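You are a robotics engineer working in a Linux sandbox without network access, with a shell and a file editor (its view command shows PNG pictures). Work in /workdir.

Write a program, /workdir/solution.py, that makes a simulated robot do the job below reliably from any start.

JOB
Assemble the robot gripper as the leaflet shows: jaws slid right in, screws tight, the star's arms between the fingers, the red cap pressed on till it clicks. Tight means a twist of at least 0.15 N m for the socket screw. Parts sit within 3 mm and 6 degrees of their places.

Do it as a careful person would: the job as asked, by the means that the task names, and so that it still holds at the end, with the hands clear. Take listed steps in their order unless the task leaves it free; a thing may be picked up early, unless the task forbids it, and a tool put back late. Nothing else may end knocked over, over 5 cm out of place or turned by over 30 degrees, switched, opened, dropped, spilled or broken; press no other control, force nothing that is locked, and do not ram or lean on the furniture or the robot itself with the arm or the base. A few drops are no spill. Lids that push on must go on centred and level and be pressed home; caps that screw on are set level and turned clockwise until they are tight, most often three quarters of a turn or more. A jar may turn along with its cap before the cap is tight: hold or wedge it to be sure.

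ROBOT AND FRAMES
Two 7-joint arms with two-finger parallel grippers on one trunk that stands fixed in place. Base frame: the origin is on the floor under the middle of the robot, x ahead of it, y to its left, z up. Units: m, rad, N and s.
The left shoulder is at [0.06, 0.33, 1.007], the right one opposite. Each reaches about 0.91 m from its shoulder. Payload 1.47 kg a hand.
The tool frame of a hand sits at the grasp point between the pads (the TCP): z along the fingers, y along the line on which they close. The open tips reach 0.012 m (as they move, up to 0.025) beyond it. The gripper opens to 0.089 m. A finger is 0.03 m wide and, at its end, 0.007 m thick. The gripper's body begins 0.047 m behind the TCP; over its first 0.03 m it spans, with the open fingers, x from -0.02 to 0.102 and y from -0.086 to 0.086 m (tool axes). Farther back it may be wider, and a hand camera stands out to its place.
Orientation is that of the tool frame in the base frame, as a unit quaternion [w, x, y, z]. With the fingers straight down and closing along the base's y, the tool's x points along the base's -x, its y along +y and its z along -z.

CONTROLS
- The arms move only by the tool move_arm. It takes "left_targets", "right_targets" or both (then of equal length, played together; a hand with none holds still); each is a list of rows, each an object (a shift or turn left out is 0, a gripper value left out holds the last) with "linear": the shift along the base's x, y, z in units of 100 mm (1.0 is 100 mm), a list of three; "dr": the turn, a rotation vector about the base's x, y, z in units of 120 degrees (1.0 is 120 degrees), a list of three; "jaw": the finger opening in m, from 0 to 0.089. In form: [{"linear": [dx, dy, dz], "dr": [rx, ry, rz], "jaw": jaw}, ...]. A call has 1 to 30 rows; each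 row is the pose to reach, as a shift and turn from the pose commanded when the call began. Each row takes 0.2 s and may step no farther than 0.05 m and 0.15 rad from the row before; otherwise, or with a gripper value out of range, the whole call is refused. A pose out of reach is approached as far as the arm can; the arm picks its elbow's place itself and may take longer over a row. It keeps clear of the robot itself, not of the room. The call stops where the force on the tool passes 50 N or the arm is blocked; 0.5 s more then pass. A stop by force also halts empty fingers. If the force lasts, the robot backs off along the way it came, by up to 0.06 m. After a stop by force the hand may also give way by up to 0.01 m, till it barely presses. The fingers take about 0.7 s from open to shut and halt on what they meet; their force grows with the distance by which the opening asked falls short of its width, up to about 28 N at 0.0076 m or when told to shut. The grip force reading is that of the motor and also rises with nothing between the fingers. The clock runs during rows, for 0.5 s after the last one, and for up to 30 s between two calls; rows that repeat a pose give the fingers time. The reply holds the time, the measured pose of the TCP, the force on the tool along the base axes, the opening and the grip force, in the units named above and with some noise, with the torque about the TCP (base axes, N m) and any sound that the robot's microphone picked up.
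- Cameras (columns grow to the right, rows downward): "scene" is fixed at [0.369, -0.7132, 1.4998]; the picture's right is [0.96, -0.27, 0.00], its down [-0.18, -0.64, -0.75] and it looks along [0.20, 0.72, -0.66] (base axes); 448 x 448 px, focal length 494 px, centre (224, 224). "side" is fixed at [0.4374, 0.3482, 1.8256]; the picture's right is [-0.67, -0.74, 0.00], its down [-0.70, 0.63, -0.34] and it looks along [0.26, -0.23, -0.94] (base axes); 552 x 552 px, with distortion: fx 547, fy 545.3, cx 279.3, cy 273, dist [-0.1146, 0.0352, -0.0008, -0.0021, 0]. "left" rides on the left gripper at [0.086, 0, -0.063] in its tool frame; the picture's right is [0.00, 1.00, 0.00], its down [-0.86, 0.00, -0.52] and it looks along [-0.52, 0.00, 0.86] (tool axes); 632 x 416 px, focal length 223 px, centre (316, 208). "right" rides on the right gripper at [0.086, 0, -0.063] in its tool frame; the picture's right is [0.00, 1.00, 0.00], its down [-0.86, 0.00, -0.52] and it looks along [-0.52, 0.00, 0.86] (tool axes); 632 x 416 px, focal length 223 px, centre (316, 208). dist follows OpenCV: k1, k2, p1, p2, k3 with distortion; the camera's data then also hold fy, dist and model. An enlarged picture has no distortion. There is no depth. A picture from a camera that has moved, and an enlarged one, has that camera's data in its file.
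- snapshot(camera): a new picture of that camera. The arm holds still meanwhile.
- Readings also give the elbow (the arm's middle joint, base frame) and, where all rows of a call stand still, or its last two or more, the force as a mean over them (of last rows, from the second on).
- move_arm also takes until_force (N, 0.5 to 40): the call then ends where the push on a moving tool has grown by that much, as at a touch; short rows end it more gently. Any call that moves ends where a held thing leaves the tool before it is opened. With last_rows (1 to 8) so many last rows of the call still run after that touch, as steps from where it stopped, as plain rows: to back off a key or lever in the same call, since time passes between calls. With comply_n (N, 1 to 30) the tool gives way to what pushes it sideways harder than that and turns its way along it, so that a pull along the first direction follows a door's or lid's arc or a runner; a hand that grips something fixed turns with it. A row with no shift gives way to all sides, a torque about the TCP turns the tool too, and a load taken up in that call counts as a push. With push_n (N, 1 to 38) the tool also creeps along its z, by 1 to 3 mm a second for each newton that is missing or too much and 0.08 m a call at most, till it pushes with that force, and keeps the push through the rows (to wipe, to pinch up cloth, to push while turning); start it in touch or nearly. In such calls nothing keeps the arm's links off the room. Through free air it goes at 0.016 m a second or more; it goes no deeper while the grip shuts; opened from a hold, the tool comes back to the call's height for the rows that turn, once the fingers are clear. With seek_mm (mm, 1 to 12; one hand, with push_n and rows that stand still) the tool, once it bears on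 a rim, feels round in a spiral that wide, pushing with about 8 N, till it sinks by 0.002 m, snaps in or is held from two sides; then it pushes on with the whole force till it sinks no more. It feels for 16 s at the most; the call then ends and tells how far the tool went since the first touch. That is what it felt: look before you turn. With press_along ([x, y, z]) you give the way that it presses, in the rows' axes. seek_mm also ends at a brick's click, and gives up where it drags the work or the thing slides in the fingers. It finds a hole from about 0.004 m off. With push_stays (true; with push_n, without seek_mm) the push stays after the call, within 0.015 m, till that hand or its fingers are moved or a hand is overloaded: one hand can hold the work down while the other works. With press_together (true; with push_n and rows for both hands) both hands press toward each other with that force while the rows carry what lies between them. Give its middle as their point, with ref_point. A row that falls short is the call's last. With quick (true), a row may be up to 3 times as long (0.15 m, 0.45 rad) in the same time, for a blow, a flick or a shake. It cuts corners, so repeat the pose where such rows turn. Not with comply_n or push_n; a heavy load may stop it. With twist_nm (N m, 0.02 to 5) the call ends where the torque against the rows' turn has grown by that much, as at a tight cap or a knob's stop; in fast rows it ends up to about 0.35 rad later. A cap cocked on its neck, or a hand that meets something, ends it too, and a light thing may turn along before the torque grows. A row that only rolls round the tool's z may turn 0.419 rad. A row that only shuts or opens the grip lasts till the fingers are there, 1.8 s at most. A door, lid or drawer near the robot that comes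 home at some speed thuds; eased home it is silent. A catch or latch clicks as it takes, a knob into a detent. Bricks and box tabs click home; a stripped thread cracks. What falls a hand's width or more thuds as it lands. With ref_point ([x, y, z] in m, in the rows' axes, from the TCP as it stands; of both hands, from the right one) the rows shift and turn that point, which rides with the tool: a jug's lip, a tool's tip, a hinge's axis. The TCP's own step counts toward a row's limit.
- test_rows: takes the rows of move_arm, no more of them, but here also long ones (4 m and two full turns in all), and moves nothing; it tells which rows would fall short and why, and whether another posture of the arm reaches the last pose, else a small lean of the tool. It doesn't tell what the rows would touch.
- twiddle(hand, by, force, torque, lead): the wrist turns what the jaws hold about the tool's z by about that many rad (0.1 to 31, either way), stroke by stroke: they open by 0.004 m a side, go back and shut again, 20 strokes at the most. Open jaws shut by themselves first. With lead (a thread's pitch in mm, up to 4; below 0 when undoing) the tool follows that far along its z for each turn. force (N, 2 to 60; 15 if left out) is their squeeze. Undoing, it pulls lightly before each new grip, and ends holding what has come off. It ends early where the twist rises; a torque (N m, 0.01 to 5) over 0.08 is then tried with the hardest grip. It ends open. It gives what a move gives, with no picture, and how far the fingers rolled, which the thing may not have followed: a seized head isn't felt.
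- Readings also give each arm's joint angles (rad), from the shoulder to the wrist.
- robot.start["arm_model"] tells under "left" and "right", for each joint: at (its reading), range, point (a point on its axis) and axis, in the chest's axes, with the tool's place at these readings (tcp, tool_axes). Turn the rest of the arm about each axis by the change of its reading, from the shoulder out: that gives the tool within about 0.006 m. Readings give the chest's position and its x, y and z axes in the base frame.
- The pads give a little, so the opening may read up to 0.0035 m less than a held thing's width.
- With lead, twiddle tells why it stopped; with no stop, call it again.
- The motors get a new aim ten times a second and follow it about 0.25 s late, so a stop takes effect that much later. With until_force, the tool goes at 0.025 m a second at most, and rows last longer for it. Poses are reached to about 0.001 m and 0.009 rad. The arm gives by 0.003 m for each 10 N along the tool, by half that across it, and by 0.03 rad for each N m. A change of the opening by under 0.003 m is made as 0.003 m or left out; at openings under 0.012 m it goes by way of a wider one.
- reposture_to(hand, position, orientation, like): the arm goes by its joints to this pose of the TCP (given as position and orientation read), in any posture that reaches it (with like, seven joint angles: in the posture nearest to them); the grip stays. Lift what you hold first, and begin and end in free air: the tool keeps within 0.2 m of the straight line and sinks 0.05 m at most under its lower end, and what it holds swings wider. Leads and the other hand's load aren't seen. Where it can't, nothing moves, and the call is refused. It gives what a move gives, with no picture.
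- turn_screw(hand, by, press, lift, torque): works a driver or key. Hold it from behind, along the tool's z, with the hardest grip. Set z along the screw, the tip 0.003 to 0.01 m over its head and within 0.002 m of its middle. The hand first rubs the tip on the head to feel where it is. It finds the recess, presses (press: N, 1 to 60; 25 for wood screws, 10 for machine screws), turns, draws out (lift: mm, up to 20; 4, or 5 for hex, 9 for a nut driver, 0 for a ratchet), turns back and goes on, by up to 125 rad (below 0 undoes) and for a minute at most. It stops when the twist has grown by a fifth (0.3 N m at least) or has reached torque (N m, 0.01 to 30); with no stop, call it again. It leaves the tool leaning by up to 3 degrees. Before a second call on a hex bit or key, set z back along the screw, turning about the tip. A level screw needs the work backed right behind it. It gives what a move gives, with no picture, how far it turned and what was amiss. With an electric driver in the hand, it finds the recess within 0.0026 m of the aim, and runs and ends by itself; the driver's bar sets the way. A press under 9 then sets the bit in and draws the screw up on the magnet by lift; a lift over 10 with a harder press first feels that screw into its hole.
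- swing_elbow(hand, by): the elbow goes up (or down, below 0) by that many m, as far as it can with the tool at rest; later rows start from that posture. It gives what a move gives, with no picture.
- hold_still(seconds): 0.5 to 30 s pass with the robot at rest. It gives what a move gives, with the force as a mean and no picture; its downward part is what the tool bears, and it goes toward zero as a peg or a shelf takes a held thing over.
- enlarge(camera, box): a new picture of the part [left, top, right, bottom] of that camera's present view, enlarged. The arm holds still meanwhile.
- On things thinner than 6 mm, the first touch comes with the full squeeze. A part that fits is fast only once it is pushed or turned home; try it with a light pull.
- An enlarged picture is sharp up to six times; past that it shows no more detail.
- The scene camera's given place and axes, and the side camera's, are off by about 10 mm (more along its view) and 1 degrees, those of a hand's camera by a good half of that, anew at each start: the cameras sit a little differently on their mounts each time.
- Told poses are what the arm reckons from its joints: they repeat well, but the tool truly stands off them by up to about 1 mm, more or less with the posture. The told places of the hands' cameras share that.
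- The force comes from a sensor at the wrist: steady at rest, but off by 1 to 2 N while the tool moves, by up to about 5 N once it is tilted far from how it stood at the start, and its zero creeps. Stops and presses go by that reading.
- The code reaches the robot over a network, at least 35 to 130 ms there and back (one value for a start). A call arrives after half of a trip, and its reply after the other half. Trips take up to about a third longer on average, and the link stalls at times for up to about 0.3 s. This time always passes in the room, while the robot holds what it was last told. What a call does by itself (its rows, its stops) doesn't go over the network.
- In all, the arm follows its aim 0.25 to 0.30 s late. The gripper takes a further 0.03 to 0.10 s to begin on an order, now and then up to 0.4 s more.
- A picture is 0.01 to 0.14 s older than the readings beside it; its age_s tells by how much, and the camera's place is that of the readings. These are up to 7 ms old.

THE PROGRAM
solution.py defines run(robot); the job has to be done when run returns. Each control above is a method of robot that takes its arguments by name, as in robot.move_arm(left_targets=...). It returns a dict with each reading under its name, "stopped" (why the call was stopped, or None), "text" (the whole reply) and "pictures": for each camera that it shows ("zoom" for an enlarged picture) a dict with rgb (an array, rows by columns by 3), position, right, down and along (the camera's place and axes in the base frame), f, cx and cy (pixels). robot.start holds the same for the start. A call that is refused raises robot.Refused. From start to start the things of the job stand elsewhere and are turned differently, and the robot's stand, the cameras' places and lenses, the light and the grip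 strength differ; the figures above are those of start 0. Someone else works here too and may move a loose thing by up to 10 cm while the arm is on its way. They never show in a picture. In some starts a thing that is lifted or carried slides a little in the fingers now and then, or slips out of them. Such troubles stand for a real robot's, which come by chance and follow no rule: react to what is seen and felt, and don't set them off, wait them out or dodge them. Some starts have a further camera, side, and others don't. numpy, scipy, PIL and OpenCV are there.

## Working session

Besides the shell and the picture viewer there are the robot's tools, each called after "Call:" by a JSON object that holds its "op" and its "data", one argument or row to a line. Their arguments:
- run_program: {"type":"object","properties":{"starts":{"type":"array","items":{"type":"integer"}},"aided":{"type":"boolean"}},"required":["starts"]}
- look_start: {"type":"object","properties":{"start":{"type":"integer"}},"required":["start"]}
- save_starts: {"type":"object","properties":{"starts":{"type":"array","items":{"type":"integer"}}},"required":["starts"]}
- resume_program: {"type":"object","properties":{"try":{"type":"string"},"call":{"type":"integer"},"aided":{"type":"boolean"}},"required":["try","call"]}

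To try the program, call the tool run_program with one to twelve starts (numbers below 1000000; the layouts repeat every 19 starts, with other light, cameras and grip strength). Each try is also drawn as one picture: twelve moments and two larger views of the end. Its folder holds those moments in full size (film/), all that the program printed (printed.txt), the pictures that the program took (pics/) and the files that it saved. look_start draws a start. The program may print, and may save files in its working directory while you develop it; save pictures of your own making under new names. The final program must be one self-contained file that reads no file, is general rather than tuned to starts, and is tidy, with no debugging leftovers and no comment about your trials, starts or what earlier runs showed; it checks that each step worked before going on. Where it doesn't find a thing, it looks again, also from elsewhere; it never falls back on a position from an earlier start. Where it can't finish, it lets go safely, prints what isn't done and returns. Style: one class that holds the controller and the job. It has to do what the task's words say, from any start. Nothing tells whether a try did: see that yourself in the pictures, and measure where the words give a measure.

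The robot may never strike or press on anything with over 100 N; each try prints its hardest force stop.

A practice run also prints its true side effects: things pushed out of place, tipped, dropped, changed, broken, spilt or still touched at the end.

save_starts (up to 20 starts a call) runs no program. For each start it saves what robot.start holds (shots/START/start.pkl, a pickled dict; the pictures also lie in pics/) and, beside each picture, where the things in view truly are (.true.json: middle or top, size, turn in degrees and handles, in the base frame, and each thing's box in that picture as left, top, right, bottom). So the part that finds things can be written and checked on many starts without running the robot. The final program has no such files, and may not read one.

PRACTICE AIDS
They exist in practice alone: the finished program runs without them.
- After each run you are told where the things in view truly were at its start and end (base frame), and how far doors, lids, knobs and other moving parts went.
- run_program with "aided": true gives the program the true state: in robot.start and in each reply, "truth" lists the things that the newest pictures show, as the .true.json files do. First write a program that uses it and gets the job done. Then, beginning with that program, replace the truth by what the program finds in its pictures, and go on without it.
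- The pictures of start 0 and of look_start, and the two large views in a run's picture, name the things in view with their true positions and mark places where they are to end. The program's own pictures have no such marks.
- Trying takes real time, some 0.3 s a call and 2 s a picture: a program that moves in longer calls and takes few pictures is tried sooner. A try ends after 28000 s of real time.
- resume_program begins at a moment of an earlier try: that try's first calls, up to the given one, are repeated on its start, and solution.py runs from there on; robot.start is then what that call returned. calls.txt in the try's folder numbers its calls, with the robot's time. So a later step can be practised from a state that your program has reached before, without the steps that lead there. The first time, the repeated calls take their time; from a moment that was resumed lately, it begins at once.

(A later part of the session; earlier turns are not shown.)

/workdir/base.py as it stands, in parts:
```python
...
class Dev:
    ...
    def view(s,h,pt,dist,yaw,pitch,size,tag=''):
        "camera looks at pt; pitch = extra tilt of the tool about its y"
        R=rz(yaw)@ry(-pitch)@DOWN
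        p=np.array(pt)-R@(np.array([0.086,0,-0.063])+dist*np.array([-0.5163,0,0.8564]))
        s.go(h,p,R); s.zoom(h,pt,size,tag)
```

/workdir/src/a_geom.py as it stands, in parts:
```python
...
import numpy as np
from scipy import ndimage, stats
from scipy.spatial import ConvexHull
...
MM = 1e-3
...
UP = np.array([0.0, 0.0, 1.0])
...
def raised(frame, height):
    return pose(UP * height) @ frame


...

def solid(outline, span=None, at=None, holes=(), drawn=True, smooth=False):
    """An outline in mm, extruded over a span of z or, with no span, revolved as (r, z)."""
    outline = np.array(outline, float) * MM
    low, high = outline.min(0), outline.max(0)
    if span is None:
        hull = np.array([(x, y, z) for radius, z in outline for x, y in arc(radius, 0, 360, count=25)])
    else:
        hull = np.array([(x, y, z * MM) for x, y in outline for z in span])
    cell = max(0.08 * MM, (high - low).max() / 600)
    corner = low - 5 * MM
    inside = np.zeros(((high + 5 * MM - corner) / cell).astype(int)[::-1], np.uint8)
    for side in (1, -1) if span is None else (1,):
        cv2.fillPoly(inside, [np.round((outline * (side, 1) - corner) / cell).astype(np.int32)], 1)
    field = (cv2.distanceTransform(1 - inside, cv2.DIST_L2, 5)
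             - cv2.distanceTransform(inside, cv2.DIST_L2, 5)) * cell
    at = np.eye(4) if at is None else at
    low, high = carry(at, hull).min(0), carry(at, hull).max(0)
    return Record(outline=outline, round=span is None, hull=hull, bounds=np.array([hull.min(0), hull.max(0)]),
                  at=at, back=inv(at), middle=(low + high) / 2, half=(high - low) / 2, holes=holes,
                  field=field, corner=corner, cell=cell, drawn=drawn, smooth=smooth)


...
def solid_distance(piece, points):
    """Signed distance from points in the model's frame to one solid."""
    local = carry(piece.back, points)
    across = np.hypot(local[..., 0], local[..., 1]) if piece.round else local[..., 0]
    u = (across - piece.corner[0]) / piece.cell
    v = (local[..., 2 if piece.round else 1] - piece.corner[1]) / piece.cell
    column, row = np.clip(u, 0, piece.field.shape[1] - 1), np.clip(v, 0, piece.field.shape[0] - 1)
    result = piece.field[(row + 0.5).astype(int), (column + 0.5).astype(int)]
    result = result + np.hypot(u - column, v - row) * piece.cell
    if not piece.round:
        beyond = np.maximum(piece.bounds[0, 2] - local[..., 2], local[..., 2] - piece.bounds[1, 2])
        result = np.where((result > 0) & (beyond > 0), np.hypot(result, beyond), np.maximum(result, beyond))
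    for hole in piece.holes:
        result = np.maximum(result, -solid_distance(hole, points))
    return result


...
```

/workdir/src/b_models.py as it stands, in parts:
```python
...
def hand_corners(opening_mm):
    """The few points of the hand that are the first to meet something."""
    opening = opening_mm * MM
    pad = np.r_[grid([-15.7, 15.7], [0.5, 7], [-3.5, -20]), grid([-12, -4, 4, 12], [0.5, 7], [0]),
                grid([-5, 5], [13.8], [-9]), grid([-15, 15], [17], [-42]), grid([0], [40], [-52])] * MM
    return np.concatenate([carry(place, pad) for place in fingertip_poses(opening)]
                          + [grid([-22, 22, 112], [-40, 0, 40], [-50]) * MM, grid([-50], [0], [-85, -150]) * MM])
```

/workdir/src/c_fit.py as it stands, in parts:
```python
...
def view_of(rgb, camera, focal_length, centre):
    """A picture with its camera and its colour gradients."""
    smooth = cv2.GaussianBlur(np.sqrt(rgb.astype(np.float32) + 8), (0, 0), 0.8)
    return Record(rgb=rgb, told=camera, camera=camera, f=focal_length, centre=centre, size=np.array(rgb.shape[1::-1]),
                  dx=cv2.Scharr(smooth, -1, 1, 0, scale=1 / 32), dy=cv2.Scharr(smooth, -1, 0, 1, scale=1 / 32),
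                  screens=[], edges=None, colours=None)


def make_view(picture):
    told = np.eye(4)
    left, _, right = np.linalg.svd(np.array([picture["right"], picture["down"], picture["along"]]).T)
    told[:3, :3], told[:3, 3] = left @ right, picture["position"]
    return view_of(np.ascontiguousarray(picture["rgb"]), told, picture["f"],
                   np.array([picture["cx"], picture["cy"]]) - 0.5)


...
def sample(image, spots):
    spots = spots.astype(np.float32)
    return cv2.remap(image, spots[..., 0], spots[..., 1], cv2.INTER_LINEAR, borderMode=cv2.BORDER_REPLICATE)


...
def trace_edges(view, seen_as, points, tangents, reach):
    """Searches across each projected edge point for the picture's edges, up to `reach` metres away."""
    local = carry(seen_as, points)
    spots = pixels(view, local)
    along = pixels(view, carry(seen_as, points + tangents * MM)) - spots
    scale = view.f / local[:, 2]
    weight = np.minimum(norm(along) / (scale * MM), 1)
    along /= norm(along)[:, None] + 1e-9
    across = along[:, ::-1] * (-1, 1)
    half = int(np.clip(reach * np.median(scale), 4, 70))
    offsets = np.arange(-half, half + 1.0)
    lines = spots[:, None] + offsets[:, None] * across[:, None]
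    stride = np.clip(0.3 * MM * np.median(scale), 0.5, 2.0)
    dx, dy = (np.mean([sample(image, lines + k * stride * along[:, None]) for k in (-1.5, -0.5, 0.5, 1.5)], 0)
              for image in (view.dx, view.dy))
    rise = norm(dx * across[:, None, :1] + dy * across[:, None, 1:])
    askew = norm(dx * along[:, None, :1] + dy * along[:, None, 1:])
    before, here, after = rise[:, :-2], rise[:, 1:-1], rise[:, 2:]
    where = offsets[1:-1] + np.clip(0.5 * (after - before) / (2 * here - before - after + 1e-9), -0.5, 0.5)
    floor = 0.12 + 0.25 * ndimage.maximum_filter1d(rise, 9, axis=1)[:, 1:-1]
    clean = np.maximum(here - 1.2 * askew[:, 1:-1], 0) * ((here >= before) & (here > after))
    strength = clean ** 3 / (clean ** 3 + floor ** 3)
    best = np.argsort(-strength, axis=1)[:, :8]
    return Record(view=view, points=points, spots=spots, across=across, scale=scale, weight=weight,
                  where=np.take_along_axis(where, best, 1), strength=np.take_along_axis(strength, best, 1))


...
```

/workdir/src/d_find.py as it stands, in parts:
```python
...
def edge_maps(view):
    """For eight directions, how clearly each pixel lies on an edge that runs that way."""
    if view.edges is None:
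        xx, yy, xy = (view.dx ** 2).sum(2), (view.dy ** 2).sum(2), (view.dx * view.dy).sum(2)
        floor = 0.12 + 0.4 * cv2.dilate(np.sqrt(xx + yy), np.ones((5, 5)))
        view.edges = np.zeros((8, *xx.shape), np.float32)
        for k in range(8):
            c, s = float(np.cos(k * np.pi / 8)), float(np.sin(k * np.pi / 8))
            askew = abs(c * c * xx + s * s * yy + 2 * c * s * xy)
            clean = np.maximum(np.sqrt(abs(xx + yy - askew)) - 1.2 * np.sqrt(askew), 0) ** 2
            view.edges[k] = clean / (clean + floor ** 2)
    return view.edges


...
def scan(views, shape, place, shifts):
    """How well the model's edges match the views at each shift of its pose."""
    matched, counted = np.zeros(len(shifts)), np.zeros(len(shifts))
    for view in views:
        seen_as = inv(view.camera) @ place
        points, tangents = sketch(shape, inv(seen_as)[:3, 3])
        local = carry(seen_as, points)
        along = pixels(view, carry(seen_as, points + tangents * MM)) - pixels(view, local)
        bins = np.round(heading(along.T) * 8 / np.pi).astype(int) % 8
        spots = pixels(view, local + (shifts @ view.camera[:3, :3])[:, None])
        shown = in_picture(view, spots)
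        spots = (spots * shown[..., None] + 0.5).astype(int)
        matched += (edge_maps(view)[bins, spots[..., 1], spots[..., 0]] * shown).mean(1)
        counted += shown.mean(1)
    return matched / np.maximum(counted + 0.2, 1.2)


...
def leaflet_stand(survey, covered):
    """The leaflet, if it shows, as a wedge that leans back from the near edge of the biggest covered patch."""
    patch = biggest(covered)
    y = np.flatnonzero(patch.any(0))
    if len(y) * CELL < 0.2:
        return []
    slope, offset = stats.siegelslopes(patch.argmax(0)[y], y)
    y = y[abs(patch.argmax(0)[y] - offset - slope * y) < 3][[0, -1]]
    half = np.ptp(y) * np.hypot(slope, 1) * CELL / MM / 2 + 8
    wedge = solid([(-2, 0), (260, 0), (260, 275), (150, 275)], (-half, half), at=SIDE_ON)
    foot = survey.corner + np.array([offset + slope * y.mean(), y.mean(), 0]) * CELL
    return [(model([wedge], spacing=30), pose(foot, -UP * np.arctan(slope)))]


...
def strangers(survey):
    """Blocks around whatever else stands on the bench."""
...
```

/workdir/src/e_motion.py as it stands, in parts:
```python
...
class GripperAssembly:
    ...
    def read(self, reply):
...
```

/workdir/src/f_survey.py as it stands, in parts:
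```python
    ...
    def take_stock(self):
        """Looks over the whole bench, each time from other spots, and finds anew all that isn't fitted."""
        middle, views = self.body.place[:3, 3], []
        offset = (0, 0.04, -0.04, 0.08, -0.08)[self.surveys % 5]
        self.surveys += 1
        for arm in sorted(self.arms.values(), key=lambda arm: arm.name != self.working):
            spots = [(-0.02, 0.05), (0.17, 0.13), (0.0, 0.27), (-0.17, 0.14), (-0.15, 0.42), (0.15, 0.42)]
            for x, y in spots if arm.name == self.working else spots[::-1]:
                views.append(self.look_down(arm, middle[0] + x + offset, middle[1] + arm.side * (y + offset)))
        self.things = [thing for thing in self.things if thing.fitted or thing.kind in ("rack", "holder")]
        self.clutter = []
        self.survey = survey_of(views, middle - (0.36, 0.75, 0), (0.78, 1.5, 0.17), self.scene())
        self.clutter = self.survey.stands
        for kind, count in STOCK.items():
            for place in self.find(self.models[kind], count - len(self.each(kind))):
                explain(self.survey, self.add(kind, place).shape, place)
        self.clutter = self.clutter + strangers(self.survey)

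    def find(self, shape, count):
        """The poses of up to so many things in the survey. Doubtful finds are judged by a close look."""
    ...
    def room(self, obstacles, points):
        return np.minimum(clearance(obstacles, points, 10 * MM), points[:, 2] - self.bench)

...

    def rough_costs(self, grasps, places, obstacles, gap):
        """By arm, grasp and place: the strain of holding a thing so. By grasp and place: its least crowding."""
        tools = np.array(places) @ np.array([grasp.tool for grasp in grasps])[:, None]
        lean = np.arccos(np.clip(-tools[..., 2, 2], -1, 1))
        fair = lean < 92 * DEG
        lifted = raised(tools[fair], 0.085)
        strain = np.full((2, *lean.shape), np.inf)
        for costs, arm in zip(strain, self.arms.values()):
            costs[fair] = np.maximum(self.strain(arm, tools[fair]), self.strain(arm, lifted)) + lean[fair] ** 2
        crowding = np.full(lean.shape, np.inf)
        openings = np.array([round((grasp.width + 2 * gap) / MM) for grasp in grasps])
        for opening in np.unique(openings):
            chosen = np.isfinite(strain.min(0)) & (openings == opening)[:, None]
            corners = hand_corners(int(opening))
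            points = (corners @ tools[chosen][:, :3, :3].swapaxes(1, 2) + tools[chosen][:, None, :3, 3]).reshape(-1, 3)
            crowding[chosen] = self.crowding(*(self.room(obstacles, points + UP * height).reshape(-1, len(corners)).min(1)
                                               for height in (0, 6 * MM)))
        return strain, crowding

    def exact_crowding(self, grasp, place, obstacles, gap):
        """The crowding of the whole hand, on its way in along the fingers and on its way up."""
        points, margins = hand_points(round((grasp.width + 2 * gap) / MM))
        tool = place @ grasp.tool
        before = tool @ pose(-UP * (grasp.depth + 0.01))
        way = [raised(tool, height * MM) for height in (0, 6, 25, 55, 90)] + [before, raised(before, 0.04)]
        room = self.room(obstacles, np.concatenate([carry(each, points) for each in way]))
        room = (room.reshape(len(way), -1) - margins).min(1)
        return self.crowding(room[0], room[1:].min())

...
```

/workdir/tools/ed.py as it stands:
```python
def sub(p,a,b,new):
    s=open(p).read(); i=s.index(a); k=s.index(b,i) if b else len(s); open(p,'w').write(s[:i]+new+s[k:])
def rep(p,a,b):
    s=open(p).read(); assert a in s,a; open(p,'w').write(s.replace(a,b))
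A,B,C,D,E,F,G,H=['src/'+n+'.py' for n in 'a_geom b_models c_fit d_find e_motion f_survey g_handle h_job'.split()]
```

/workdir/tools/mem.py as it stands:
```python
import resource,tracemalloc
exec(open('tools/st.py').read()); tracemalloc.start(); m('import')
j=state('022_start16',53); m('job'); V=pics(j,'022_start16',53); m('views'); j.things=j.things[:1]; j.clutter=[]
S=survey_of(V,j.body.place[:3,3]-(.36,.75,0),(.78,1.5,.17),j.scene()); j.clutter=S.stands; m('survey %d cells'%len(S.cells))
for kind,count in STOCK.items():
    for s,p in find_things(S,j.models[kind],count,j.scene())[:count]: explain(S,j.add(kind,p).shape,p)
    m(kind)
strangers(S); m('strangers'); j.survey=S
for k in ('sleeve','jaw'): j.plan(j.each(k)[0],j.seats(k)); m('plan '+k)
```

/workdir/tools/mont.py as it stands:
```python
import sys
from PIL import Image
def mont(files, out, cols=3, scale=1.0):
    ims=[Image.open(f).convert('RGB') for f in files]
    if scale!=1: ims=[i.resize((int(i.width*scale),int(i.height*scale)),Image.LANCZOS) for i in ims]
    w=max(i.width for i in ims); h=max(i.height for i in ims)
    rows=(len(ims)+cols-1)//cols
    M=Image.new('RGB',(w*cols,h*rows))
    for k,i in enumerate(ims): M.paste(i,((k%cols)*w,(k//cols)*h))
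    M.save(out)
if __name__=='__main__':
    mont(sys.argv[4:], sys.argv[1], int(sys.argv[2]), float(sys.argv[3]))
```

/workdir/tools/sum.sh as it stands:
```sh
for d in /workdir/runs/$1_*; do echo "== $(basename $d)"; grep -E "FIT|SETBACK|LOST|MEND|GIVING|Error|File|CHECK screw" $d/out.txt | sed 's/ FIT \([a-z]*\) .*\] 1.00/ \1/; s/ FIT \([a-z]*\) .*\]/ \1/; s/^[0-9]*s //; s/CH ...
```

```bash
cd /workdir && cat > /tmp/p7.py <<'EOF'
exec(open('tools/ed.py').read())
rep(A,"from scipy import ndimage, stats","from scipy import ndimage")
rep(D,'''    slope, offset = stats.siegelslopes(patch.argmax(0)[y], y)
    y = y[abs(patch.argmax(0)[y] - offset - slope * y) < 3][[0, -1]]
''','''    x = patch.argmax(0)[y]
    slope = np.median(np.median((x - x[:, None]) / (y - y[:, None] + 1e-9), 1))
    offset = np.median(x - slope * y)
    y = y[abs(x - offset - slope * y) < 3][[0, -1]]
''')
rep(A,'''def solid(outline,''','''@functools.lru_cache(maxsize=64)
def outline_field(corners, mirrored):
    """The signed distance from an outline (with its mirror image, if asked) as (table, corner, cell size)."""
    outline = np.reshape(corners, (-1, 2))
    low, high = outline.min(0) - 5 * MM, outline.max(0) + 5 * MM
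    cell = max(0.08 * MM, np.ptp(outline, axis=0).max() / 600)
    inside = np.zeros(((high - low) / cell).astype(int)[::-1], np.uint8)
    for side in (1, -1)[:1 + mirrored]:
        cv2.fillPoly(inside, [np.round((outline * (side, 1) - low) / cell).astype(np.int32)], 1)
    field = cv2.distanceTransform(1 - inside, cv2.DIST_L2, 5) - cv2.distanceTransform(inside, cv2.DIST_L2, 5)
    return field.astype(np.float16), low, cell


def solid(outline,''')
rep(A,"    low, high = outline.min(0), outline.max(0)\n    if span","    if span")
sub(A,"    cell = max(0.08 * MM, (high - low).max() / 600)","    at = np.eye(4) if at","    field, corner, cell = outline_field(tuple(outline.ravel()), span is None)\n")
rep(A,'''    result = piece.field[(row + 0.5).astype(int), (column + 0.5).astype(int)]
    result = result + np.hypot(u - column, v - row) * piece.cell
''','''    result = piece.field[(row + 0.5).astype(int), (column + 0.5).astype(int)]
    result = (result + np.hypot(u - column, v - row)) * piece.cell
''')
sub(C,'''    """A picture with its camera and its colour gradients."""''',"def make_view",'''    """A picture with its camera and its colour gradients (in thousandths)."""
    smooth = cv2.GaussianBlur(np.sqrt(rgb.astype(np.float32) + 8), (0, 0), 0.8)
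    dx, dy = (cv2.Scharr(smooth, -1, 1 - k, k, scale=1000 / 32).astype(np.int16) for k in (0, 1))
    return Record(rgb=rgb, told=camera, camera=camera, f=focal_length, centre=centre, size=np.array(rgb.shape[1::-1]),
                  dx=dx, dy=dy, screens=[], edges=None, colours=None)


''')
rep(C,"for k in (-1.5, -0.5, 0.5, 1.5)], 0)\n","for k in (-1.5, -0.5, 0.5, 1.5)) / 4000\n")
rep(C,"dx, dy = (np.mean([sample(image,","dx, dy = (sum(sample(image,")
rep(C,'''    return cv2.remap(image, spots[..., 0], spots[..., 1], cv2.INTER_LINEAR, borderMode=cv2.BORDER_REPLICATE)''','''    return cv2.remap(image, spots, None, cv2.INTER_LINEAR, borderMode=cv2.BORDER_REPLICATE).astype(np.float32)''')
rep(D,"        xx, yy, xy = (view.dx ** 2).sum(2), (view.dy ** 2).sum(2), (view.dx * view.dy).sum(2)\n",'''        dx, dy = (np.float32(image) / 1000 for image in (view.dx, view.dy))
        xx, yy, xy = (dx * dx).sum(2), (dy * dy).sum(2), (dx * dy).sum(2)
''')
rep(D,"view.edges = np.zeros((8, *xx.shape), np.float32)","view.edges = np.zeros((8, *xx.shape), np.uint8)")
rep(D,"view.edges[k] = clean / (clean + floor ** 2)","view.edges[k] = 255 * clean / (clean + floor ** 2)")
rep(D,"how clearly each pixel lies on an edge","how clearly (0 to 255) each pixel lies on an edge")
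rep(D,"    return matched / np.maximum(counted + 0.2, 1.2)","    return matched / 255 / np.maximum(counted + 0.2, 1.2)")
sub(F,"    def rough_costs(","    def exact_crowding(",'''    def rough_costs(self, grasps, places, obstacles, gap):
        """By arm, grasp and place: the strain of holding a thing so. By grasp and place: its least crowding."""
        strain = np.full((2, len(grasps), len(places)), np.inf, np.float32)
        crowding = strain[0].copy()
        for (width, _), batch in itertools.groupby(range(len(grasps)),
                                                   lambda g: (grasps[g].width, g * len(places) // 5000)):
            batch = np.array(list(batch))
            tools = np.array(places) @ np.array([grasps[g].tool for g in batch])[:, None]
            corners = hand_corners(round((width + 2 * gap) / MM))
            lowest = (tools[..., 2, :3] @ corners.T).min(2) + tools[..., 2, 3]
            g, p = np.nonzero((tools[..., 2, 2] < 0.03) & (lowest > self.bench))
            tools = tools[g, p]
            lean = np.arccos(np.clip(-tools[:, 2, 2], -1, 1))
            for costs, arm in zip(strain, self.arms.values()):
                costs[batch[g], p] = self.strain(arm, np.array([tools, raised(tools, 0.085)])).max(0) + lean ** 2
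            fair = np.isfinite(strain[:, batch[g], p].min(0))
            points = (corners @ tools[fair, :3, :3].swapaxes(1, 2) + tools[fair, None, :3, 3]).reshape(-1, 3)
            crowding[batch[g[fair]], p[fair]] = self.crowding(*(
                self.room(obstacles, points + UP * height).reshape(-1, len(corners)).min(1) for height in (0, 6 * MM)))
        return strain, crowding

''')
rep(F,"        self.clutter = self.clutter + strangers(self.survey)\n","        self.clutter = self.clutter + strangers(self.survey)\n        self.survey = Record(bare=self.survey.bare, corner=self.survey.corner)\n")
EOF
python3 /tmp/p7.py; sed -i 's/tracemalloc.start(); //' tools/mem.py; OMP_NUM_THREADS=1 python3 tools/mem.py | grep -E "import|job|views|survey|rack|strangers|plan"; sh tools/sum.sh 022 2500 | grep -A1 -E "start(0|10|4|11)$"
```

```text
import rss 92 peak 92 traced [0, 0] cpu 0.6
job rss 132 peak 145 traced [0, 0] cpu 2.0
views rss 182 peak 181 traced [0, 0] cpu 2.3
survey 197329 cells rss 271 peak 271 traced [0, 0] cpu 4.9
rack rss 293 peak 301 traced [0, 0] cpu 9.6
strangers rss 300 peak 301 traced [0, 0] cpu 25.3
  plan pass 0.005 1534 1 3.6655282454358202
plan sleeve rss 301 peak 301 traced [0, 0] cpu 27.9
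  plan pass 0.005 6990 1 0.9533639086508575
plan jaw rss 304 peak 303 traced [0, 0] cpu 31.9
== 022_start0
#53 sleeve;#70 sleeve;#89 piston;#108 jaw;#127 jaw;#140 SETBACK the jaw slipped out of the fingers ;#171 jaw;#191 jaw;#212 cover;#232 dowel;#251 dowel;#270 dowel;#290 finger;#310 finger;#329 finger;#342 SETBACK the finger slipped out of the fingers ;#375 finger 0.0000;#393 finger -0.0011;#412 screw;#437 screw;#456 screw;#680 T;#832 T;#1165 T;#1214 SETBACK the key does not go in ;#1269   LOST screw;#1299 MEND jaw [8.9 0.3 0.0 13.5];#1315 screw;#1327 SETBACK the screw slipped out of the fingers ;#1389 T;#1438 SETBACK the key does not go in ;
--
== 022_start10
#66 sleeve;#86 piston;#107 jaw;#128 jaw;#147 jaw;#168 cover;#188 dowel;#207 dowel;#226 dowel;#246 finger;#267 finger;#280 SETBACK the finger slipped out of the fingers ;#325 finger;#374 finger -0.40;#392 finger -0.40;#419 screw;#439 screw;#459 SETBACK no screw is in sight and within reach ;#496 screw;#635 T;#740 T;#783 T;#806   LOST screw;#846 MEND jaw [7.3 0.2 0.0 -18.1];#862 screw;#873 SETBACK the screw slipped out of the fingers ;#980 T;#994 T;#1009 star;#1023 SETBACK the star sits askew in the fingers ;#1061 star;#1073 SETBACK the star slipped out of the fingers ;#1104 star;#1124 cap;#1153 MEND jaw [1.9 0.2 0.0 -25.9];#1169 MEND jaw [3.3 0.2 0.0 -23.2];
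--
== 022_start11
#62 sleeve;#82 piston;#101 jaw;#120 jaw;#140 jaw;#159 cover;#179 dowel;#198 dowel;#217 dowel;#237 finger;#257 finger;#269 SETBACK the finger slipped out of the fingers ;#300 finger;#318 finger;
--
== 022_start4
#53 sleeve;#72 piston;#91 jaw;#110 jaw;#139   LOST jaw;#168 jaw;
```

```bash
cd /workdir && cat > tools/lg.sh <<'EOF'
awk -v a=$2 -v b=$3 '{n=substr($2,2)+0} n>=a&&n<=b' /workdir/runs/$1/out.txt | grep -vE "plan pass|CHECK|${4:-zzzz}" | sed 's/^[0-9]*s //; s/  */ /g' | cut -c1-${5:-150}
EOF
sh tools/lg.sh 022_start4 110 190 "found"; python3 tools/mont.py v/m.png 3 0.6 $(ls runs/022_start4/o01[123]*.jpg | head -9)
```

```text
#110 locate jaw [-1.1 -0.2 0.0 0.0 0.0 -0.1] 0.70 
#110 FIT jaw [0.552 0.296 0.739] 1.00
#115 inspect jaw [-0.662 0.170 0.846] 0.72 0.73 0.45
#115 plan left 1.44 0.0080 0.37 15.00 False
#118 before [-0.64 0.10 0.27 0.01 0.00 -0.04] 0.72
#120 closed 0.0199 0.0198 [-0.100 -0.700 1.100] [-0.36 0.11 -0.24 -0.01 0.13 0.06]
#123 astray [-1.3 0.5 67.0 -2.5 -6.5 0.2] [-0.3 0.4 -2.2] [0.3 1.2 0.2 0.4 -0.4 1.2 0.5]
#125 grip [-0.87 -0.34 0.09 0.22 -0.17 0.00] 0.62 0.62 0.0199
#126 bearings [-0.4 0.4 1.5] 0.66 [0.84 -0.90 -0.55]
#127 astray [-2.6 0.5 56.2 -2.2 -5.6 -0.1] [-0.2 0.3 -2.6] [0.3 1.0 0.3 0.7 -0.4 1.0 0.5]
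#129 insert False [-3.7 1.6 19.9 -0.7 -2.0 0.2] [1.1 0.3 4.4] 
#131 astray [-2.8 1.6 17.9 -0.8 -1.9 0.0] [-0.60 0.40 0.00] [0.3 0.8 0.2 1.0 -0.3 1.1 0.5]
#133 locate jaw [0.54 0.60 0.00 0.00 0.00 -0.62] 0.13 
#135 bearings [0.14 -0.17 -0.01] 0.70 [0.414 -0.547 0.913]
#137 bearings [0.25 -0.12 -0.14] 0.67 [0.549 -0.714 0.900]
#139 bearings [-0.21 -0.17 -0.46] 0.67 [0.795 -0.831 0.759]
#139 locate jaw [-0.4 1.8 0.0 0.0 0.0 0.2] 0.20 
#139 LOST jaw
#139 locate jaw [0.44 0.16 0.00 0.00 0.00 -0.27] 0.55 
#168 inspect jaw [23.9 0.1 1.2] 0.45 0.47 0.67
#168 FIT jaw [0.614 0.223 0.739] 1.00
#172 inspect jaw [0.15 0.14 0.63] 0.69 0.69 0.17
#172 plan right 2.19 0.0050 0.55 22.00 False
#175 before [-0.41 -0.13 -0.11 0.05 -0.00 -0.11] 0.76
#177 closed 0.0379 0.0379 [-0.20 0.40 -0.70] [0.26 0.30 0.05 0.09 0.17 -0.13]
#181 grip [-0.27 0.57 0.27 -0.06 0.24 -0.17] 0.71 0.71 0.0379
#182 bearings [0.375 0.034 0.951] 0.71 [-0.6 0.7 -1.7]
#184 insert False [-0.56 0.31 0.26 0.30 -0.16 -0.23] [-2.3 -2.4 1.2] 
#187 locate jaw [-1.2 0.3 0.0 0.0 0.0 -0.2] 0.73 
```

View /workdir/v/m.png

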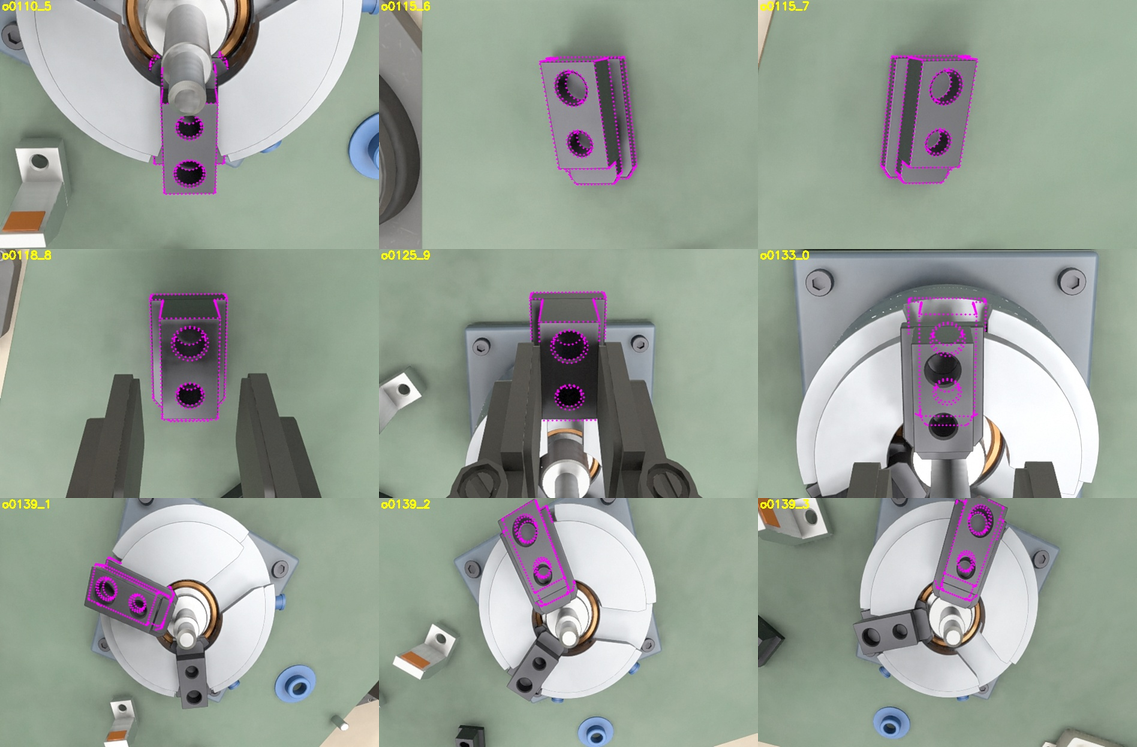

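```bash
cd /workdir && sh tools/lg.sh 022_start0 832 1215 "found| out |tip|twist" 125 | cut -c1-125 | awk 'NR<45 || NR>95'
```

```text
#834 bearings [0.23 0.48 0.61] 0.80 [-1.1 -0.6 -0.9]
#838 socket [-0.2 -0.0 -0.0 0.0 0.0 40.3] 0.78 0.44
#842 socket [0.3 0.2 -0.1 0.0 0.0 49.7] 0.83 0.63
#844 engage 0 [0.4 -0.0 -1.5] [-0.3 1.8 -1.1] True
#845 engage 0.0006 [0.3 -0.1 -1.5] [0.0 1.7 -0.6] True
#846 engage 0.0012 [0.4 0.1 -1.4] [-0.7 1.2 -0.2] True
#852 socket [-0.2 -0.1 -0.1 0.0 0.0 3.0] 0.83 0.57
#854 engage 0 [0.40 0.05 0.44] [-0.5 0.9 -2.6] True
#855 engage 0.0006 [-0.0 0.7 -2.1] [0.1 1.2 -1.1] True
#856 turned [0.13 0.19 0.48 0.00] 78.04 False [0.0 -0.3 -2.1] [-0.16 -0.16 -0.04] [0.3 -0.3 -2.8]
#863 socket [-0.1 0.6 -0.0 0.0 0.0 51.1] 0.81 0.55
#865 engage 0 [0.704 0.002 0.845] [-0.4 1.1 -1.4] True
#866 engage 0.0006 [0.2 0.0 -2.6] [-0.50 0.70 -0.90] True
#867 turned [0.07 0.75 0.92 0.00] 51.13 False [0.0 -0.5 -1.6] [-0.14 -0.16 -0.03] [0.3 -0.4 -3.0]
#874 socket [-0.09 0.18 -0.08 0.00 0.00 -0.11] 0.81 0.52
#876 engage 0 [0.0 -0.1 -3.2] [-0.2 1.0 -1.3] True
#877 turned [-0.0 0.9 1.0 0.0] 60.26 False [-0.5 0.0 -2.0] [-0.19 -0.12 -0.06] [0.1 -0.4 -3.5]
#884 socket [-0.0 0.2 -0.1 0.0 0.0 4.6] 0.81 0.55
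#886 engage 0 [0.5 -0.2 -3.7] [-0.2 1.0 -1.8] True
#887 turned [-0.0 1.1 0.9 0.0] 64.35 False [-0.5 -0.4 -2.4] [-0.12 -0.12 -0.03] [0.2 -1.0 -3.4]
#894 socket [0.4 0.1 -0.0 0.0 0.0 55.1] 0.82 0.53
#896 engage 0 [0.5 -0.2 -3.7] [-0.4 1.0 -1.9] True
#897 turned [0.4 1.2 0.7 0.0] 55.07 False [-0.3 -1.4 -1.3] [-0.22 -0.10 -0.03] [-0.1 -0.7 -3.7]
#904 socket [-0.3 -0.2 -0.1 0.0 0.0 4.9] 0.80 0.59
#906 engage 0 [0.1 -0.1 -3.6] [-0.2 1.0 -1.4] True
#907 turned [0.1 1.0 0.6 0.0] 62.60 False [0.1 0.5 -3.6] [-0.15 -0.16 -0.06] [0.0 -0.6 -3.4]
#914 socket [0.2 -0.3 -0.0 0.0 0.0 56.9] 0.83 0.53
#916 engage 0 [0.0 -0.0 -3.9] [-0.5 0.9 -1.4] True
#917 turned [0.26 0.68 0.37 0.00] 57.20 False [-0.3 -0.9 -1.2] [-0.16 -0.08 -0.03] [-0.0 -0.6 -3.8]
#924 socket [-0.1 0.5 -0.1 0.0 0.0 3.0] 0.81 0.55
#926 engage 0 [0.4 0.1 -3.0] [-0.2 0.9 -1.4] True
#927 turned [0.2 1.2 0.5 0.0] 62.51 False [-0.3 -0.2 -2.0] [-0.10 -0.16 -0.02] [-0.0 -0.7 -3.5]
#934 socket [-0.1 -0.1 -0.0 0.0 0.0 58.0] 0.81 0.55
#936 engage 0 [0.1 0.2 -3.3] [-0.1 0.9 -1.5] True
#937 turned [0.1 1.1 0.6 0.0] 58.14 False [1.7 -0.6 -1.9] [-0.21 -0.23 -0.04] [0.2 -0.3 -3.4]
#944 socket [-0.1 -0.0 -0.0 0.0 0.0 4.2] 0.80 0.53
#946 engage 0 [-0.0 -0.1 -4.7] [-0.2 1.1 -1.3] True
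#947 turned [0.0 1.0 -0.1 0.0] 64.21 False [-0.3 -0.6 -1.7] [-0.13 -0.18 -0.02] [0.0 -0.8 -4.0]
#954 socket [-0.2 0.0 -0.1 0.0 0.0 6.0] 0.80 0.55
#956 engage 0 [-0.01 0.06 -0.19] [-0.6 0.9 -1.5] True
#957 engage 0.0006 [0.6 -0.4 -3.7] [-0.2 1.1 -1.3] True
#958 turned [-0.1 1.1 -0.3 0.0] 66.23 False [-0.3 -0.7 -1.7] [-0.12 -0.08 -0.02] [0.2 -0.4 -3.6]
#965 socket [0.1 0.2 -0.1 0.0 0.0 5.5] 0.79 0.58
#967 engage 0 [0.2 -0.0 -1.4] [-0.8 0.9 -2.9] True
#1117 engage 0.0006 [0.5 -0.3 -3.7] [-1.7 0.6 3.1] False
#1118 turned [-0.1 0.9 -3.6 0.0] 64.73 False [-1.3 -0.2 4.1] [-0.23 0.00 -0.05] [0.3 -1.3 -3.5]
#1125 socket [-0.3 -0.2 -0.1 0.0 0.0 3.6] 0.75 0.55
#1127 engage 0 [0.3 0.1 -4.0] [-0.5 1.0 -1.6] True
#1128 turned [-0.3 0.7 -3.9 0.0] 63.55 False [0.3 0.3 -2.3] [-0.19 -0.15 -0.06] [0.4 -0.7 -3.9]
#1135 socket [-0.0 -0.0 -0.0 0.0 0.0 55.7] 0.77 0.55
#1137 engage 0 [0.4 -0.1 2.6] [-0.5 1.6 -1.6] True
#1138 engage 0.0006 [0.6 -0.2 2.6] [-0.2 1.5 -0.6] True
#1139 engage 0.0012 [0.6 1.2 2.6] [0.0 1.5 -1.5] True
#1145 socket [0.2 0.1 -0.1 0.0 0.0 5.2] 0.76 0.51
#1147 engage 0 [0.5 0.0 -3.6] [0.0 1.9 -1.6] True
#1148 turned [-0.2 0.8 -4.0 0.0] 58.69 False [0.6 -0.2 -2.7] [-0.18 -0.21 -0.03] [0.4 -0.7 -3.4]
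#1155 socket [-0.3 -0.0 -0.1 0.0 0.0 -2.3] 0.76 0.40
#1157 engage 0 [0.6 -0.0 -3.3] [-0.5 1.3 -1.0] True
#1158 turned [-0.5 0.7 -3.8 0.0] 20.02 True [0.1 1.5 -1.9] [-0.09 -0.19 -0.09] [0.9 -0.0 -3.7]
#1169 locate holder [-1.3 -0.4 0.3 0.0 0.0 0.1] 0.69 
#1171 insert False [0.1 -0.4 3.4 0.0 0.1 -0.1] [-1.4 -0.1 5.0] 
#1177 locate holder [0.15 -0.17 0.22 0.00 0.00 -0.02] 0.66 
#1179 insert False [-0.4 -0.2 2.9 0.4 -0.2 0.0] [-1.9 -0.3 6.0] 
#1185 locate holder [-0.06 -0.02 0.07 0.00 0.00 0.03] 0.66 
#1187 insert False [0.0 -0.5 3.0 0.1 0.1 -0.2] [-1.5 -0.5 5.7] 
#1193 locate holder [0.07 0.13 -0.19 0.00 0.00 -0.02] 0.66 
#1195 insert False [-0.0 -0.5 2.5 0.1 0.0 -0.0] [-1.7 0.1 5.7] 
#1201 locate holder [-0.34 -0.19 -0.13 0.00 0.00 0.07] 0.72 
#1203 insert False [-0.4 -0.1 2.6 -0.1 -0.0 -0.1] [-0.6 -0.6 5.3] 
#1209 locate holder [0.23 0.26 -0.11 0.00 0.00 -0.05] 0.67 
#1211 insert False [0.1 -0.4 2.9 0.2 0.0 -0.2] [-1.9 -0.7 5.8] 
#1214 SETBACK the key does not go in 
```

```bash
cd /workdir && for r in 021_start2 021_start5 022_start1 022_start0 022_start10; do echo $r; grep -E "turned.* True|twist|CHECK screw" runs/$r/out.txt | sed 's/^[0-9]*s //; s/  */ /g' | awk '/turned/{printf "\n%s z=%s t=%s:",$1,$5,$7} /twist/{printf " %s",$5} /CHECK/{printf " T"}'; echo; grep -A1 "locate holder" runs/$r/out.txt | grep insert | head -1; done; sh tools/lg.sh 022_start10 740 880 "found| out |twist" 125 
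```

```text
021_start2

#584 z=-4.6 t=49.66: 0.02] 0.15] 0.35] T
#689 z=-4.8 t=43.11: 0.02] 0.10] 0.31] T
#818 z=-4.6 t=127.34: 0.14] 0.28] 0.33] T
1669s #830   insert False [-0.3 0.8 1.8 0.0 -0.1 0.1] [-2.1 0.3 5.0] 
021_start5

#523 z=-6.9 t=58.16: 0.04] 0.32] T
#624 z=-6.6 t=53.96: 0.04] 0.30] 0.32] T
#725 z=-6.5 t=33.34: 0.02] 0.18] 0.31] T
1598s #737   insert False [0.38 -0.09 0.51 0.10 0.04 0.30] [-0.9 -0.2 3.5] 
022_start1

#563 z=-5.7 t=7.63: 0.03] 0.30] 0.32] T
#688 z=-5.0 t=135.13: 0.03] 0.24] 0.28] 0.34] T T
#822 z=-4.8 t=129.24: 0.03] 0.19] 0.34] T
1927s #778   insert False [0.2 -0.3 2.0 0.2 0.0 0.2] [-1.1 -0.4 4.7] 
022_start0

#673 z=-3.9 t=37.47: 0.02] 0.24] 0.30] 0.35] T
#825 z=-4.9 t=109.73: 0.01] 0.24] 0.29] 0.33] T
#1158 z=-3.8 t=20.02: -0.01] 0.27] 0.30] 0.34] T
#1383 z=-5.4 t=0.51: -0.05] -0.01] 0.47] T
2731s #1171   insert False [0.1 -0.4 3.4 0.0 0.1 -0.1] [-1.4 -0.1 5.0] 
022_start10

#630 z=-6.4 t=35.25: 0.05] 0.32] T
#735 z=-5.3 t=14.37: 0.07] 0.33] T T
#974 z=-5.8 t=48.78: 0.06] 0.27] 0.36] T
#989 z=-5.1 t=5.83: 0.07] 0.44] T
2062s #789   insert False [-0.4 -0.9 2.3 -0.1 -0.0 -0.2] [-0.7 0.0 4.5] 
#742 bearings [0.08 0.18 0.48] 0.75 [0.22 -0.16 -0.76]
#746 tip [-0.04 0.07 -0.18 -0.05 0.03 0.09] 0.85
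#746 socket [0.1 -0.2 -0.1 0.0 0.0 34.0] 0.80 0.57
#750 tip [0.02 -0.10 0.05 -0.02 0.01 -0.17] 0.81
#750 socket [0.1 -0.1 -0.2 0.0 0.0 -1.3] 0.79 0.52
#752 engage 0 [0.09 0.60 0.23] [-2.0 -0.7 -1.1] True
#753 engage 0.0006 [0.9 0.7 -2.6] [-1.9 -0.7 -0.2] True
#755 turned [0.06 0.54 -0.49 0.00] 223.72 False [-1.4 -0.5 -2.2] [0.15 -0.27 0.06] [0.1 0.5 -3.1]
#763 tip [-0.0 0.0 -5.8 -0.1 0.0 0.1] 0.79
#763 socket [-0.2 0.5 -0.2 0.0 0.0 57.6] 0.78 0.51
#765 engage 0 [0.30 0.02 0.47] [-2.2 -0.3 -0.3] True
#766 engage 0.0006 [1.9 -0.0 -3.2] [-1.7 -0.6 0.1] True
#768 turned [-0.1 1.0 -1.0 0.0] 237.87 False [-1.5 -0.3 -2.9] [0.13 -0.28 0.05] [0.3 0.2 -3.3]
#776 tip [-0.0 0.1 -6.7 0.1 0.0 0.1] 0.82
#776 socket [0.3 0.3 -0.2 0.0 0.0 55.2] 0.79 0.53
#778 engage 0 [0.9 0.4 -3.3] [-1.9 -0.2 0.0] True
#780 turned [0.2 1.3 -1.6 0.0] 234.91 False [-1.6 -0.7 -3.0] [0.17 -0.31 0.05] [-0.1 0.1 -3.5]
#786 tip [-0.05 -0.09 -0.16 -0.13 0.01 0.06] 0.73
#787 locate holder [0.22 0.57 0.34 0.00 0.00 0.49] 0.71 
#789 insert False [-0.4 -0.9 2.3 -0.1 -0.0 -0.2] [-0.7 0.0 4.5] 
#791 tip [0.8 20.1 -0.7 10.7 -0.6 -0.2] 0.42
#794 tip [-0.7 -6.7 -2.1 -4.3 0.4 -0.1] 0.66
#795 locate holder [0.19 -0.26 -0.15 0.00 0.00 0.06] 0.67 
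#797 insert False [0.4 0.0 1.3 0.3 0.2 0.1] [-1.2 0.2 3.9] 
#800 locate key [0.03 -0.50 0.51 -0.33 0.11 0.34] 0.68 
#802 bearings [-0.24 -0.24 -0.20] 0.70 [0.30 0.02 -0.28]
#804 bearings [0.23 -0.11 -0.08] 0.72 [0.06 -0.22 -0.48]
#806 bearings [0.25 0.45 0.21] 0.71 [0.29 -0.33 -0.56]
#806 locate jaw [7.2 -0.4 0.0 0.0 0.0 -0.9] 0.40 
#806 locate jaw [-0.07 0.17 0.00 0.00 0.00 0.46] 0.41 
#806 locate jaw [-0.05 0.12 0.00 0.00 0.00 -0.52] 0.39 
#806 locate finger [0.0 0.4 -0.0 0.0 0.0 -1.4] 0.62 
#806 locate finger [0.04 0.09 0.02 0.00 0.00 -0.72] 0.65 
#806 locate finger [-0.70 -0.26 -0.03 0.00 0.00 -0.78] 0.55 
#806 locate screw [-0.8 -1.5 -0.7 0.0 0.0 0.0] 0.13 
#806 LOST screw
#806 locate screw [0.56 -0.89 -0.36 0.00 0.00 0.00] 0.71 
#806 locate screw [0.1 0.5 -1.0 0.0 0.0 0.0] 0.73 
#836 inspect screw [-0.6 1.0 -4.2] 0.45 0.30 1.58
#841 inspect screw [7.4 7.9 -0.1] 0.21 0.21 1.60
#846 inspect screw [-0.1 0.0 4.3] 0.73 0.73 1.52
#846 MEND jaw [7.3 0.2 0.0 -18.1]
#848 bearings [-0.06 -0.48 -0.21] 0.69 [0.54 0.12 -0.35]
#851 before [-0.28 0.08 -0.28 -0.03 -0.00 -0.20] 0.68
#853 closed 0.0241 0.0238 [-1.4 -1.0 -0.6] [-0.23 0.41 -0.06 0.11 -0.05 -0.17]
#858 bearings [-0.39 0.12 -0.05] 0.72 [0.49 -0.36 -0.57]
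#860 bearings [0.27 -0.15 0.19] 0.72 [0.09 -0.24 -0.62]
#862 bearings [0.24 0.57 -0.22] 0.72 [0.37 -0.39 -0.42]
#862 locate jaw [0.01 -0.02 0.00 0.00 0.00 -0.77] 0.30 
#862 locate jaw [-0.01 0.02 0.00 0.00 0.00 -0.04] 0.41 
#862 locate jaw [0.02 0.12 0.00 0.00 0.00 -0.28] 0.38 
#862 locate finger [0.03 -0.01 -0.03 0.00 0.00 0.01] 0.62 
#862 locate finger [-0.02 -0.10 0.02 0.00 0.00 0.23] 0.64 
#862 locate finger [0.56 0.15 -0.02 0.00 0.00 -0.24] 0.54 
#862 locate screw [0.02 -0.03 -0.05 0.00 0.00 0.00] 0.71 
#862 locate screw [-0.03 0.01 -0.24 0.00 0.00 0.00] 0.73 
#862 FIT screw [0.540 -0.185 0.830] 1.00
#866 inspect screw [2.9 5.6 -0.2] 0.75 0.75 0.44
#866 plan right 3.11 0.0065 1.82 0.0000 False
#869 before [0.08 0.19 0.08 0.00 0.00 0.00] 0.69
#871 closed 0.0129 0.0130 [-1.1 -1.0 -0.6] [0.20 0.03 -0.00 -0.00 -0.00 -0.16]
#875 bearings [-0.73 -0.38 -0.14] 0.72 [0.61 0.18 -0.65]
#877 bearings [0.49 -0.10 0.29] 0.72 [-0.12 -0.19 -0.79]
#879 bearings [0.11 0.42 0.08] 0.72 [0.37 -0.30 -0.50]
#879 locate jaw [1.0 0.2 0.0 0.0 0.0 -1.0] 0.34 
#879 locate jaw [0.02 0.08 0.00 0.00 0.00 0.06] 0.41 
#879 locate jaw [0.01 0.16 0.00 0.00 0.00 -0.53] 0.42 
#879 locate finger [-0.00 -0.01 0.00 0.00 0.00 -0.06] 0.61 
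#879 locate finger [-0.03 -0.14 0.02 0.00 0.00 0.56] 0.63 
#879 locate finger [1.3 0.0 0.0 0.0 0.0 0.4] 0.59 
#879 locate screw [-0.00 -0.04 0.07 0.00 0.00 0.00] 0.71 
#879 locate screw [-0.01 -0.03 -0.15 0.00 0.00 0.00] 0.72 
```

```bash
cd /workdir && for r in 021_start2 021_start5 022_start1 022_start0 022_start10; do echo $r; grep -E " tip " runs/$r/out.txt | sed 's/[][]//g' | awk '{s+=$6; printf "%.1f ", s}' | cut -c1-330; echo; grep -A3 "inspect key" runs/$r/out.txt | head -3 | cut -c1-130; done; python3 tools/mont.py v/m.png 3 0.7 runs/022_start0/o0842*.jpg
```

```text
021_start2
-3.7 -3.6 -3.6 -3.6 -2.0 -2.1 -2.1 -2.1 -2.1 -2.2 -2.2 -2.1 -2.1 -2.1 -2.1 -2.1 -2.1 -2.1 -2.0 -2.1 -2.1 -2.2 -2.1 -2.3 -2.1 -2.4 -2.1 -2.4 -4.7 -4.8 -4.9 -4.9 

916s #474   inspect key [-0.42 -0.06 0.19] 0.71 0.73 1.57
921s #477   before [0.03 0.08 0.11 0.00 0.00 -0.18] 0.57
926s #479   closed 0.0756 0.0760 [-0.70 -0.50 0.30] [-0.13 -0.11 -0.52 -0.12 0.23 0.24]
021_start5
0.0 0.2 0.2 0.1 0.1 0.1 0.2 0.1 0.1 -0.0 -2.9 -2.9 -2.9 -2.9 -2.9 -2.9 -2.7 -2.8 -2.8 -2.8 -2.8 -7.9 -8.0 -7.9 -8.1 

900s #420   inspect key [-1.1 -0.3 0.1] 0.62 0.69 1.44
905s #423   before [0.02 0.38 0.14 -0.00 0.00 -0.06] 0.56
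910s #425   closed 0.0756 0.0760 [0.10 0.20 0.30] [-0.31 -0.07 -0.33 -0.11 0.11 -0.18]
022_start1
1.5 1.5 -2.4 -2.1 -2.3 -2.3 -6.9 -6.9 -7.1 -7.0 -6.8 -7.1 -7.1 -7.1 -7.1 -7.0 -7.1 -7.2 -7.2 -7.2 -7.3 -8.6 -8.4 -8.6 -8.3 -8.3 -8.3 -8.3 -8.3 -11.6 -11.7 -11.8 -11.6 -11.6 -11.6 -11.6 -15.2 -15.4 -16.8 -22.8 -22.8 -26.0 -26.2 -26.1 

952s #362   inspect key [-0.01 -0.20 0.06] 0.63 0.65 1.97
958s #365   before [0.09 0.11 -0.19 0.02 0.00 -0.18] 0.57
963s #367   closed 0.0757 0.0760 [-0.20 0.10 0.60] [-0.07 0.47 -0.47 -0.03 0.02 0.18]
022_start0
2.3 2.2 2.2 2.2 2.1 1.9 1.8 1.8 1.7 1.6 1.6 1.4 1.4 1.4 1.2 1.2 1.1 1.1 0.9 0.8 0.7 0.6 0.5 0.4 0.3 0.2 0.1 -0.1 -0.0 -0.2 -0.2 -0.5 -0.6 -0.5 -0.5 -0.6 -0.7 -0.7 -3.4 -3.4 -3.4 -3.4 -3.6 -3.5 -3.6 -3.6 -3.7 -3.8 -3.8 -3.8 -4.0 -4.0 -4.0 -4.1 -4.0 -4.0 -4.1 -4.2 -4.4 -4.4 -4.5 -7.0 -8.2 -8.3 -8.4 -7.8 -9.4 -8.4 -10.2 -9.0 -10.9 

1263s #480   inspect key [-0.35 -0.32 -0.37] 0.65 0.68 2.10
1269s #483   before [0.24 -0.02 0.18 -0.00 0.00 0.00] 0.59
1275s #485   closed 0.0757 0.0760 [-0.2 0.3 -1.2] [-0.16 -0.26 -0.42 0.24 0.15 -0.12]
022_start10
-0.1 -0.0 -0.0 -0.1 0.0 -0.0 0.0 0.0 -0.0 -2.4 -2.2 -2.3 -2.3 -2.3 -2.3 -2.3 -9.0 -9.0 -9.2 -9.1 -14.9 -21.6 -21.8 -22.5 -24.6 -24.6 -26.8 -26.8 -26.7 -26.8 -26.9 -34.1 

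1442s #525   inspect key [-0.03 -0.23 -0.13] 0.70 0.72 1.55
1448s #528   before [0.22 0.05 0.31 -0.00 0.00 -0.14] 0.56
1453s #530   closed 0.0756 0.0760 [-1.6 -0.6 -0.8] [0.02 0.04 -0.13 0.00 0.00 0.03]
```

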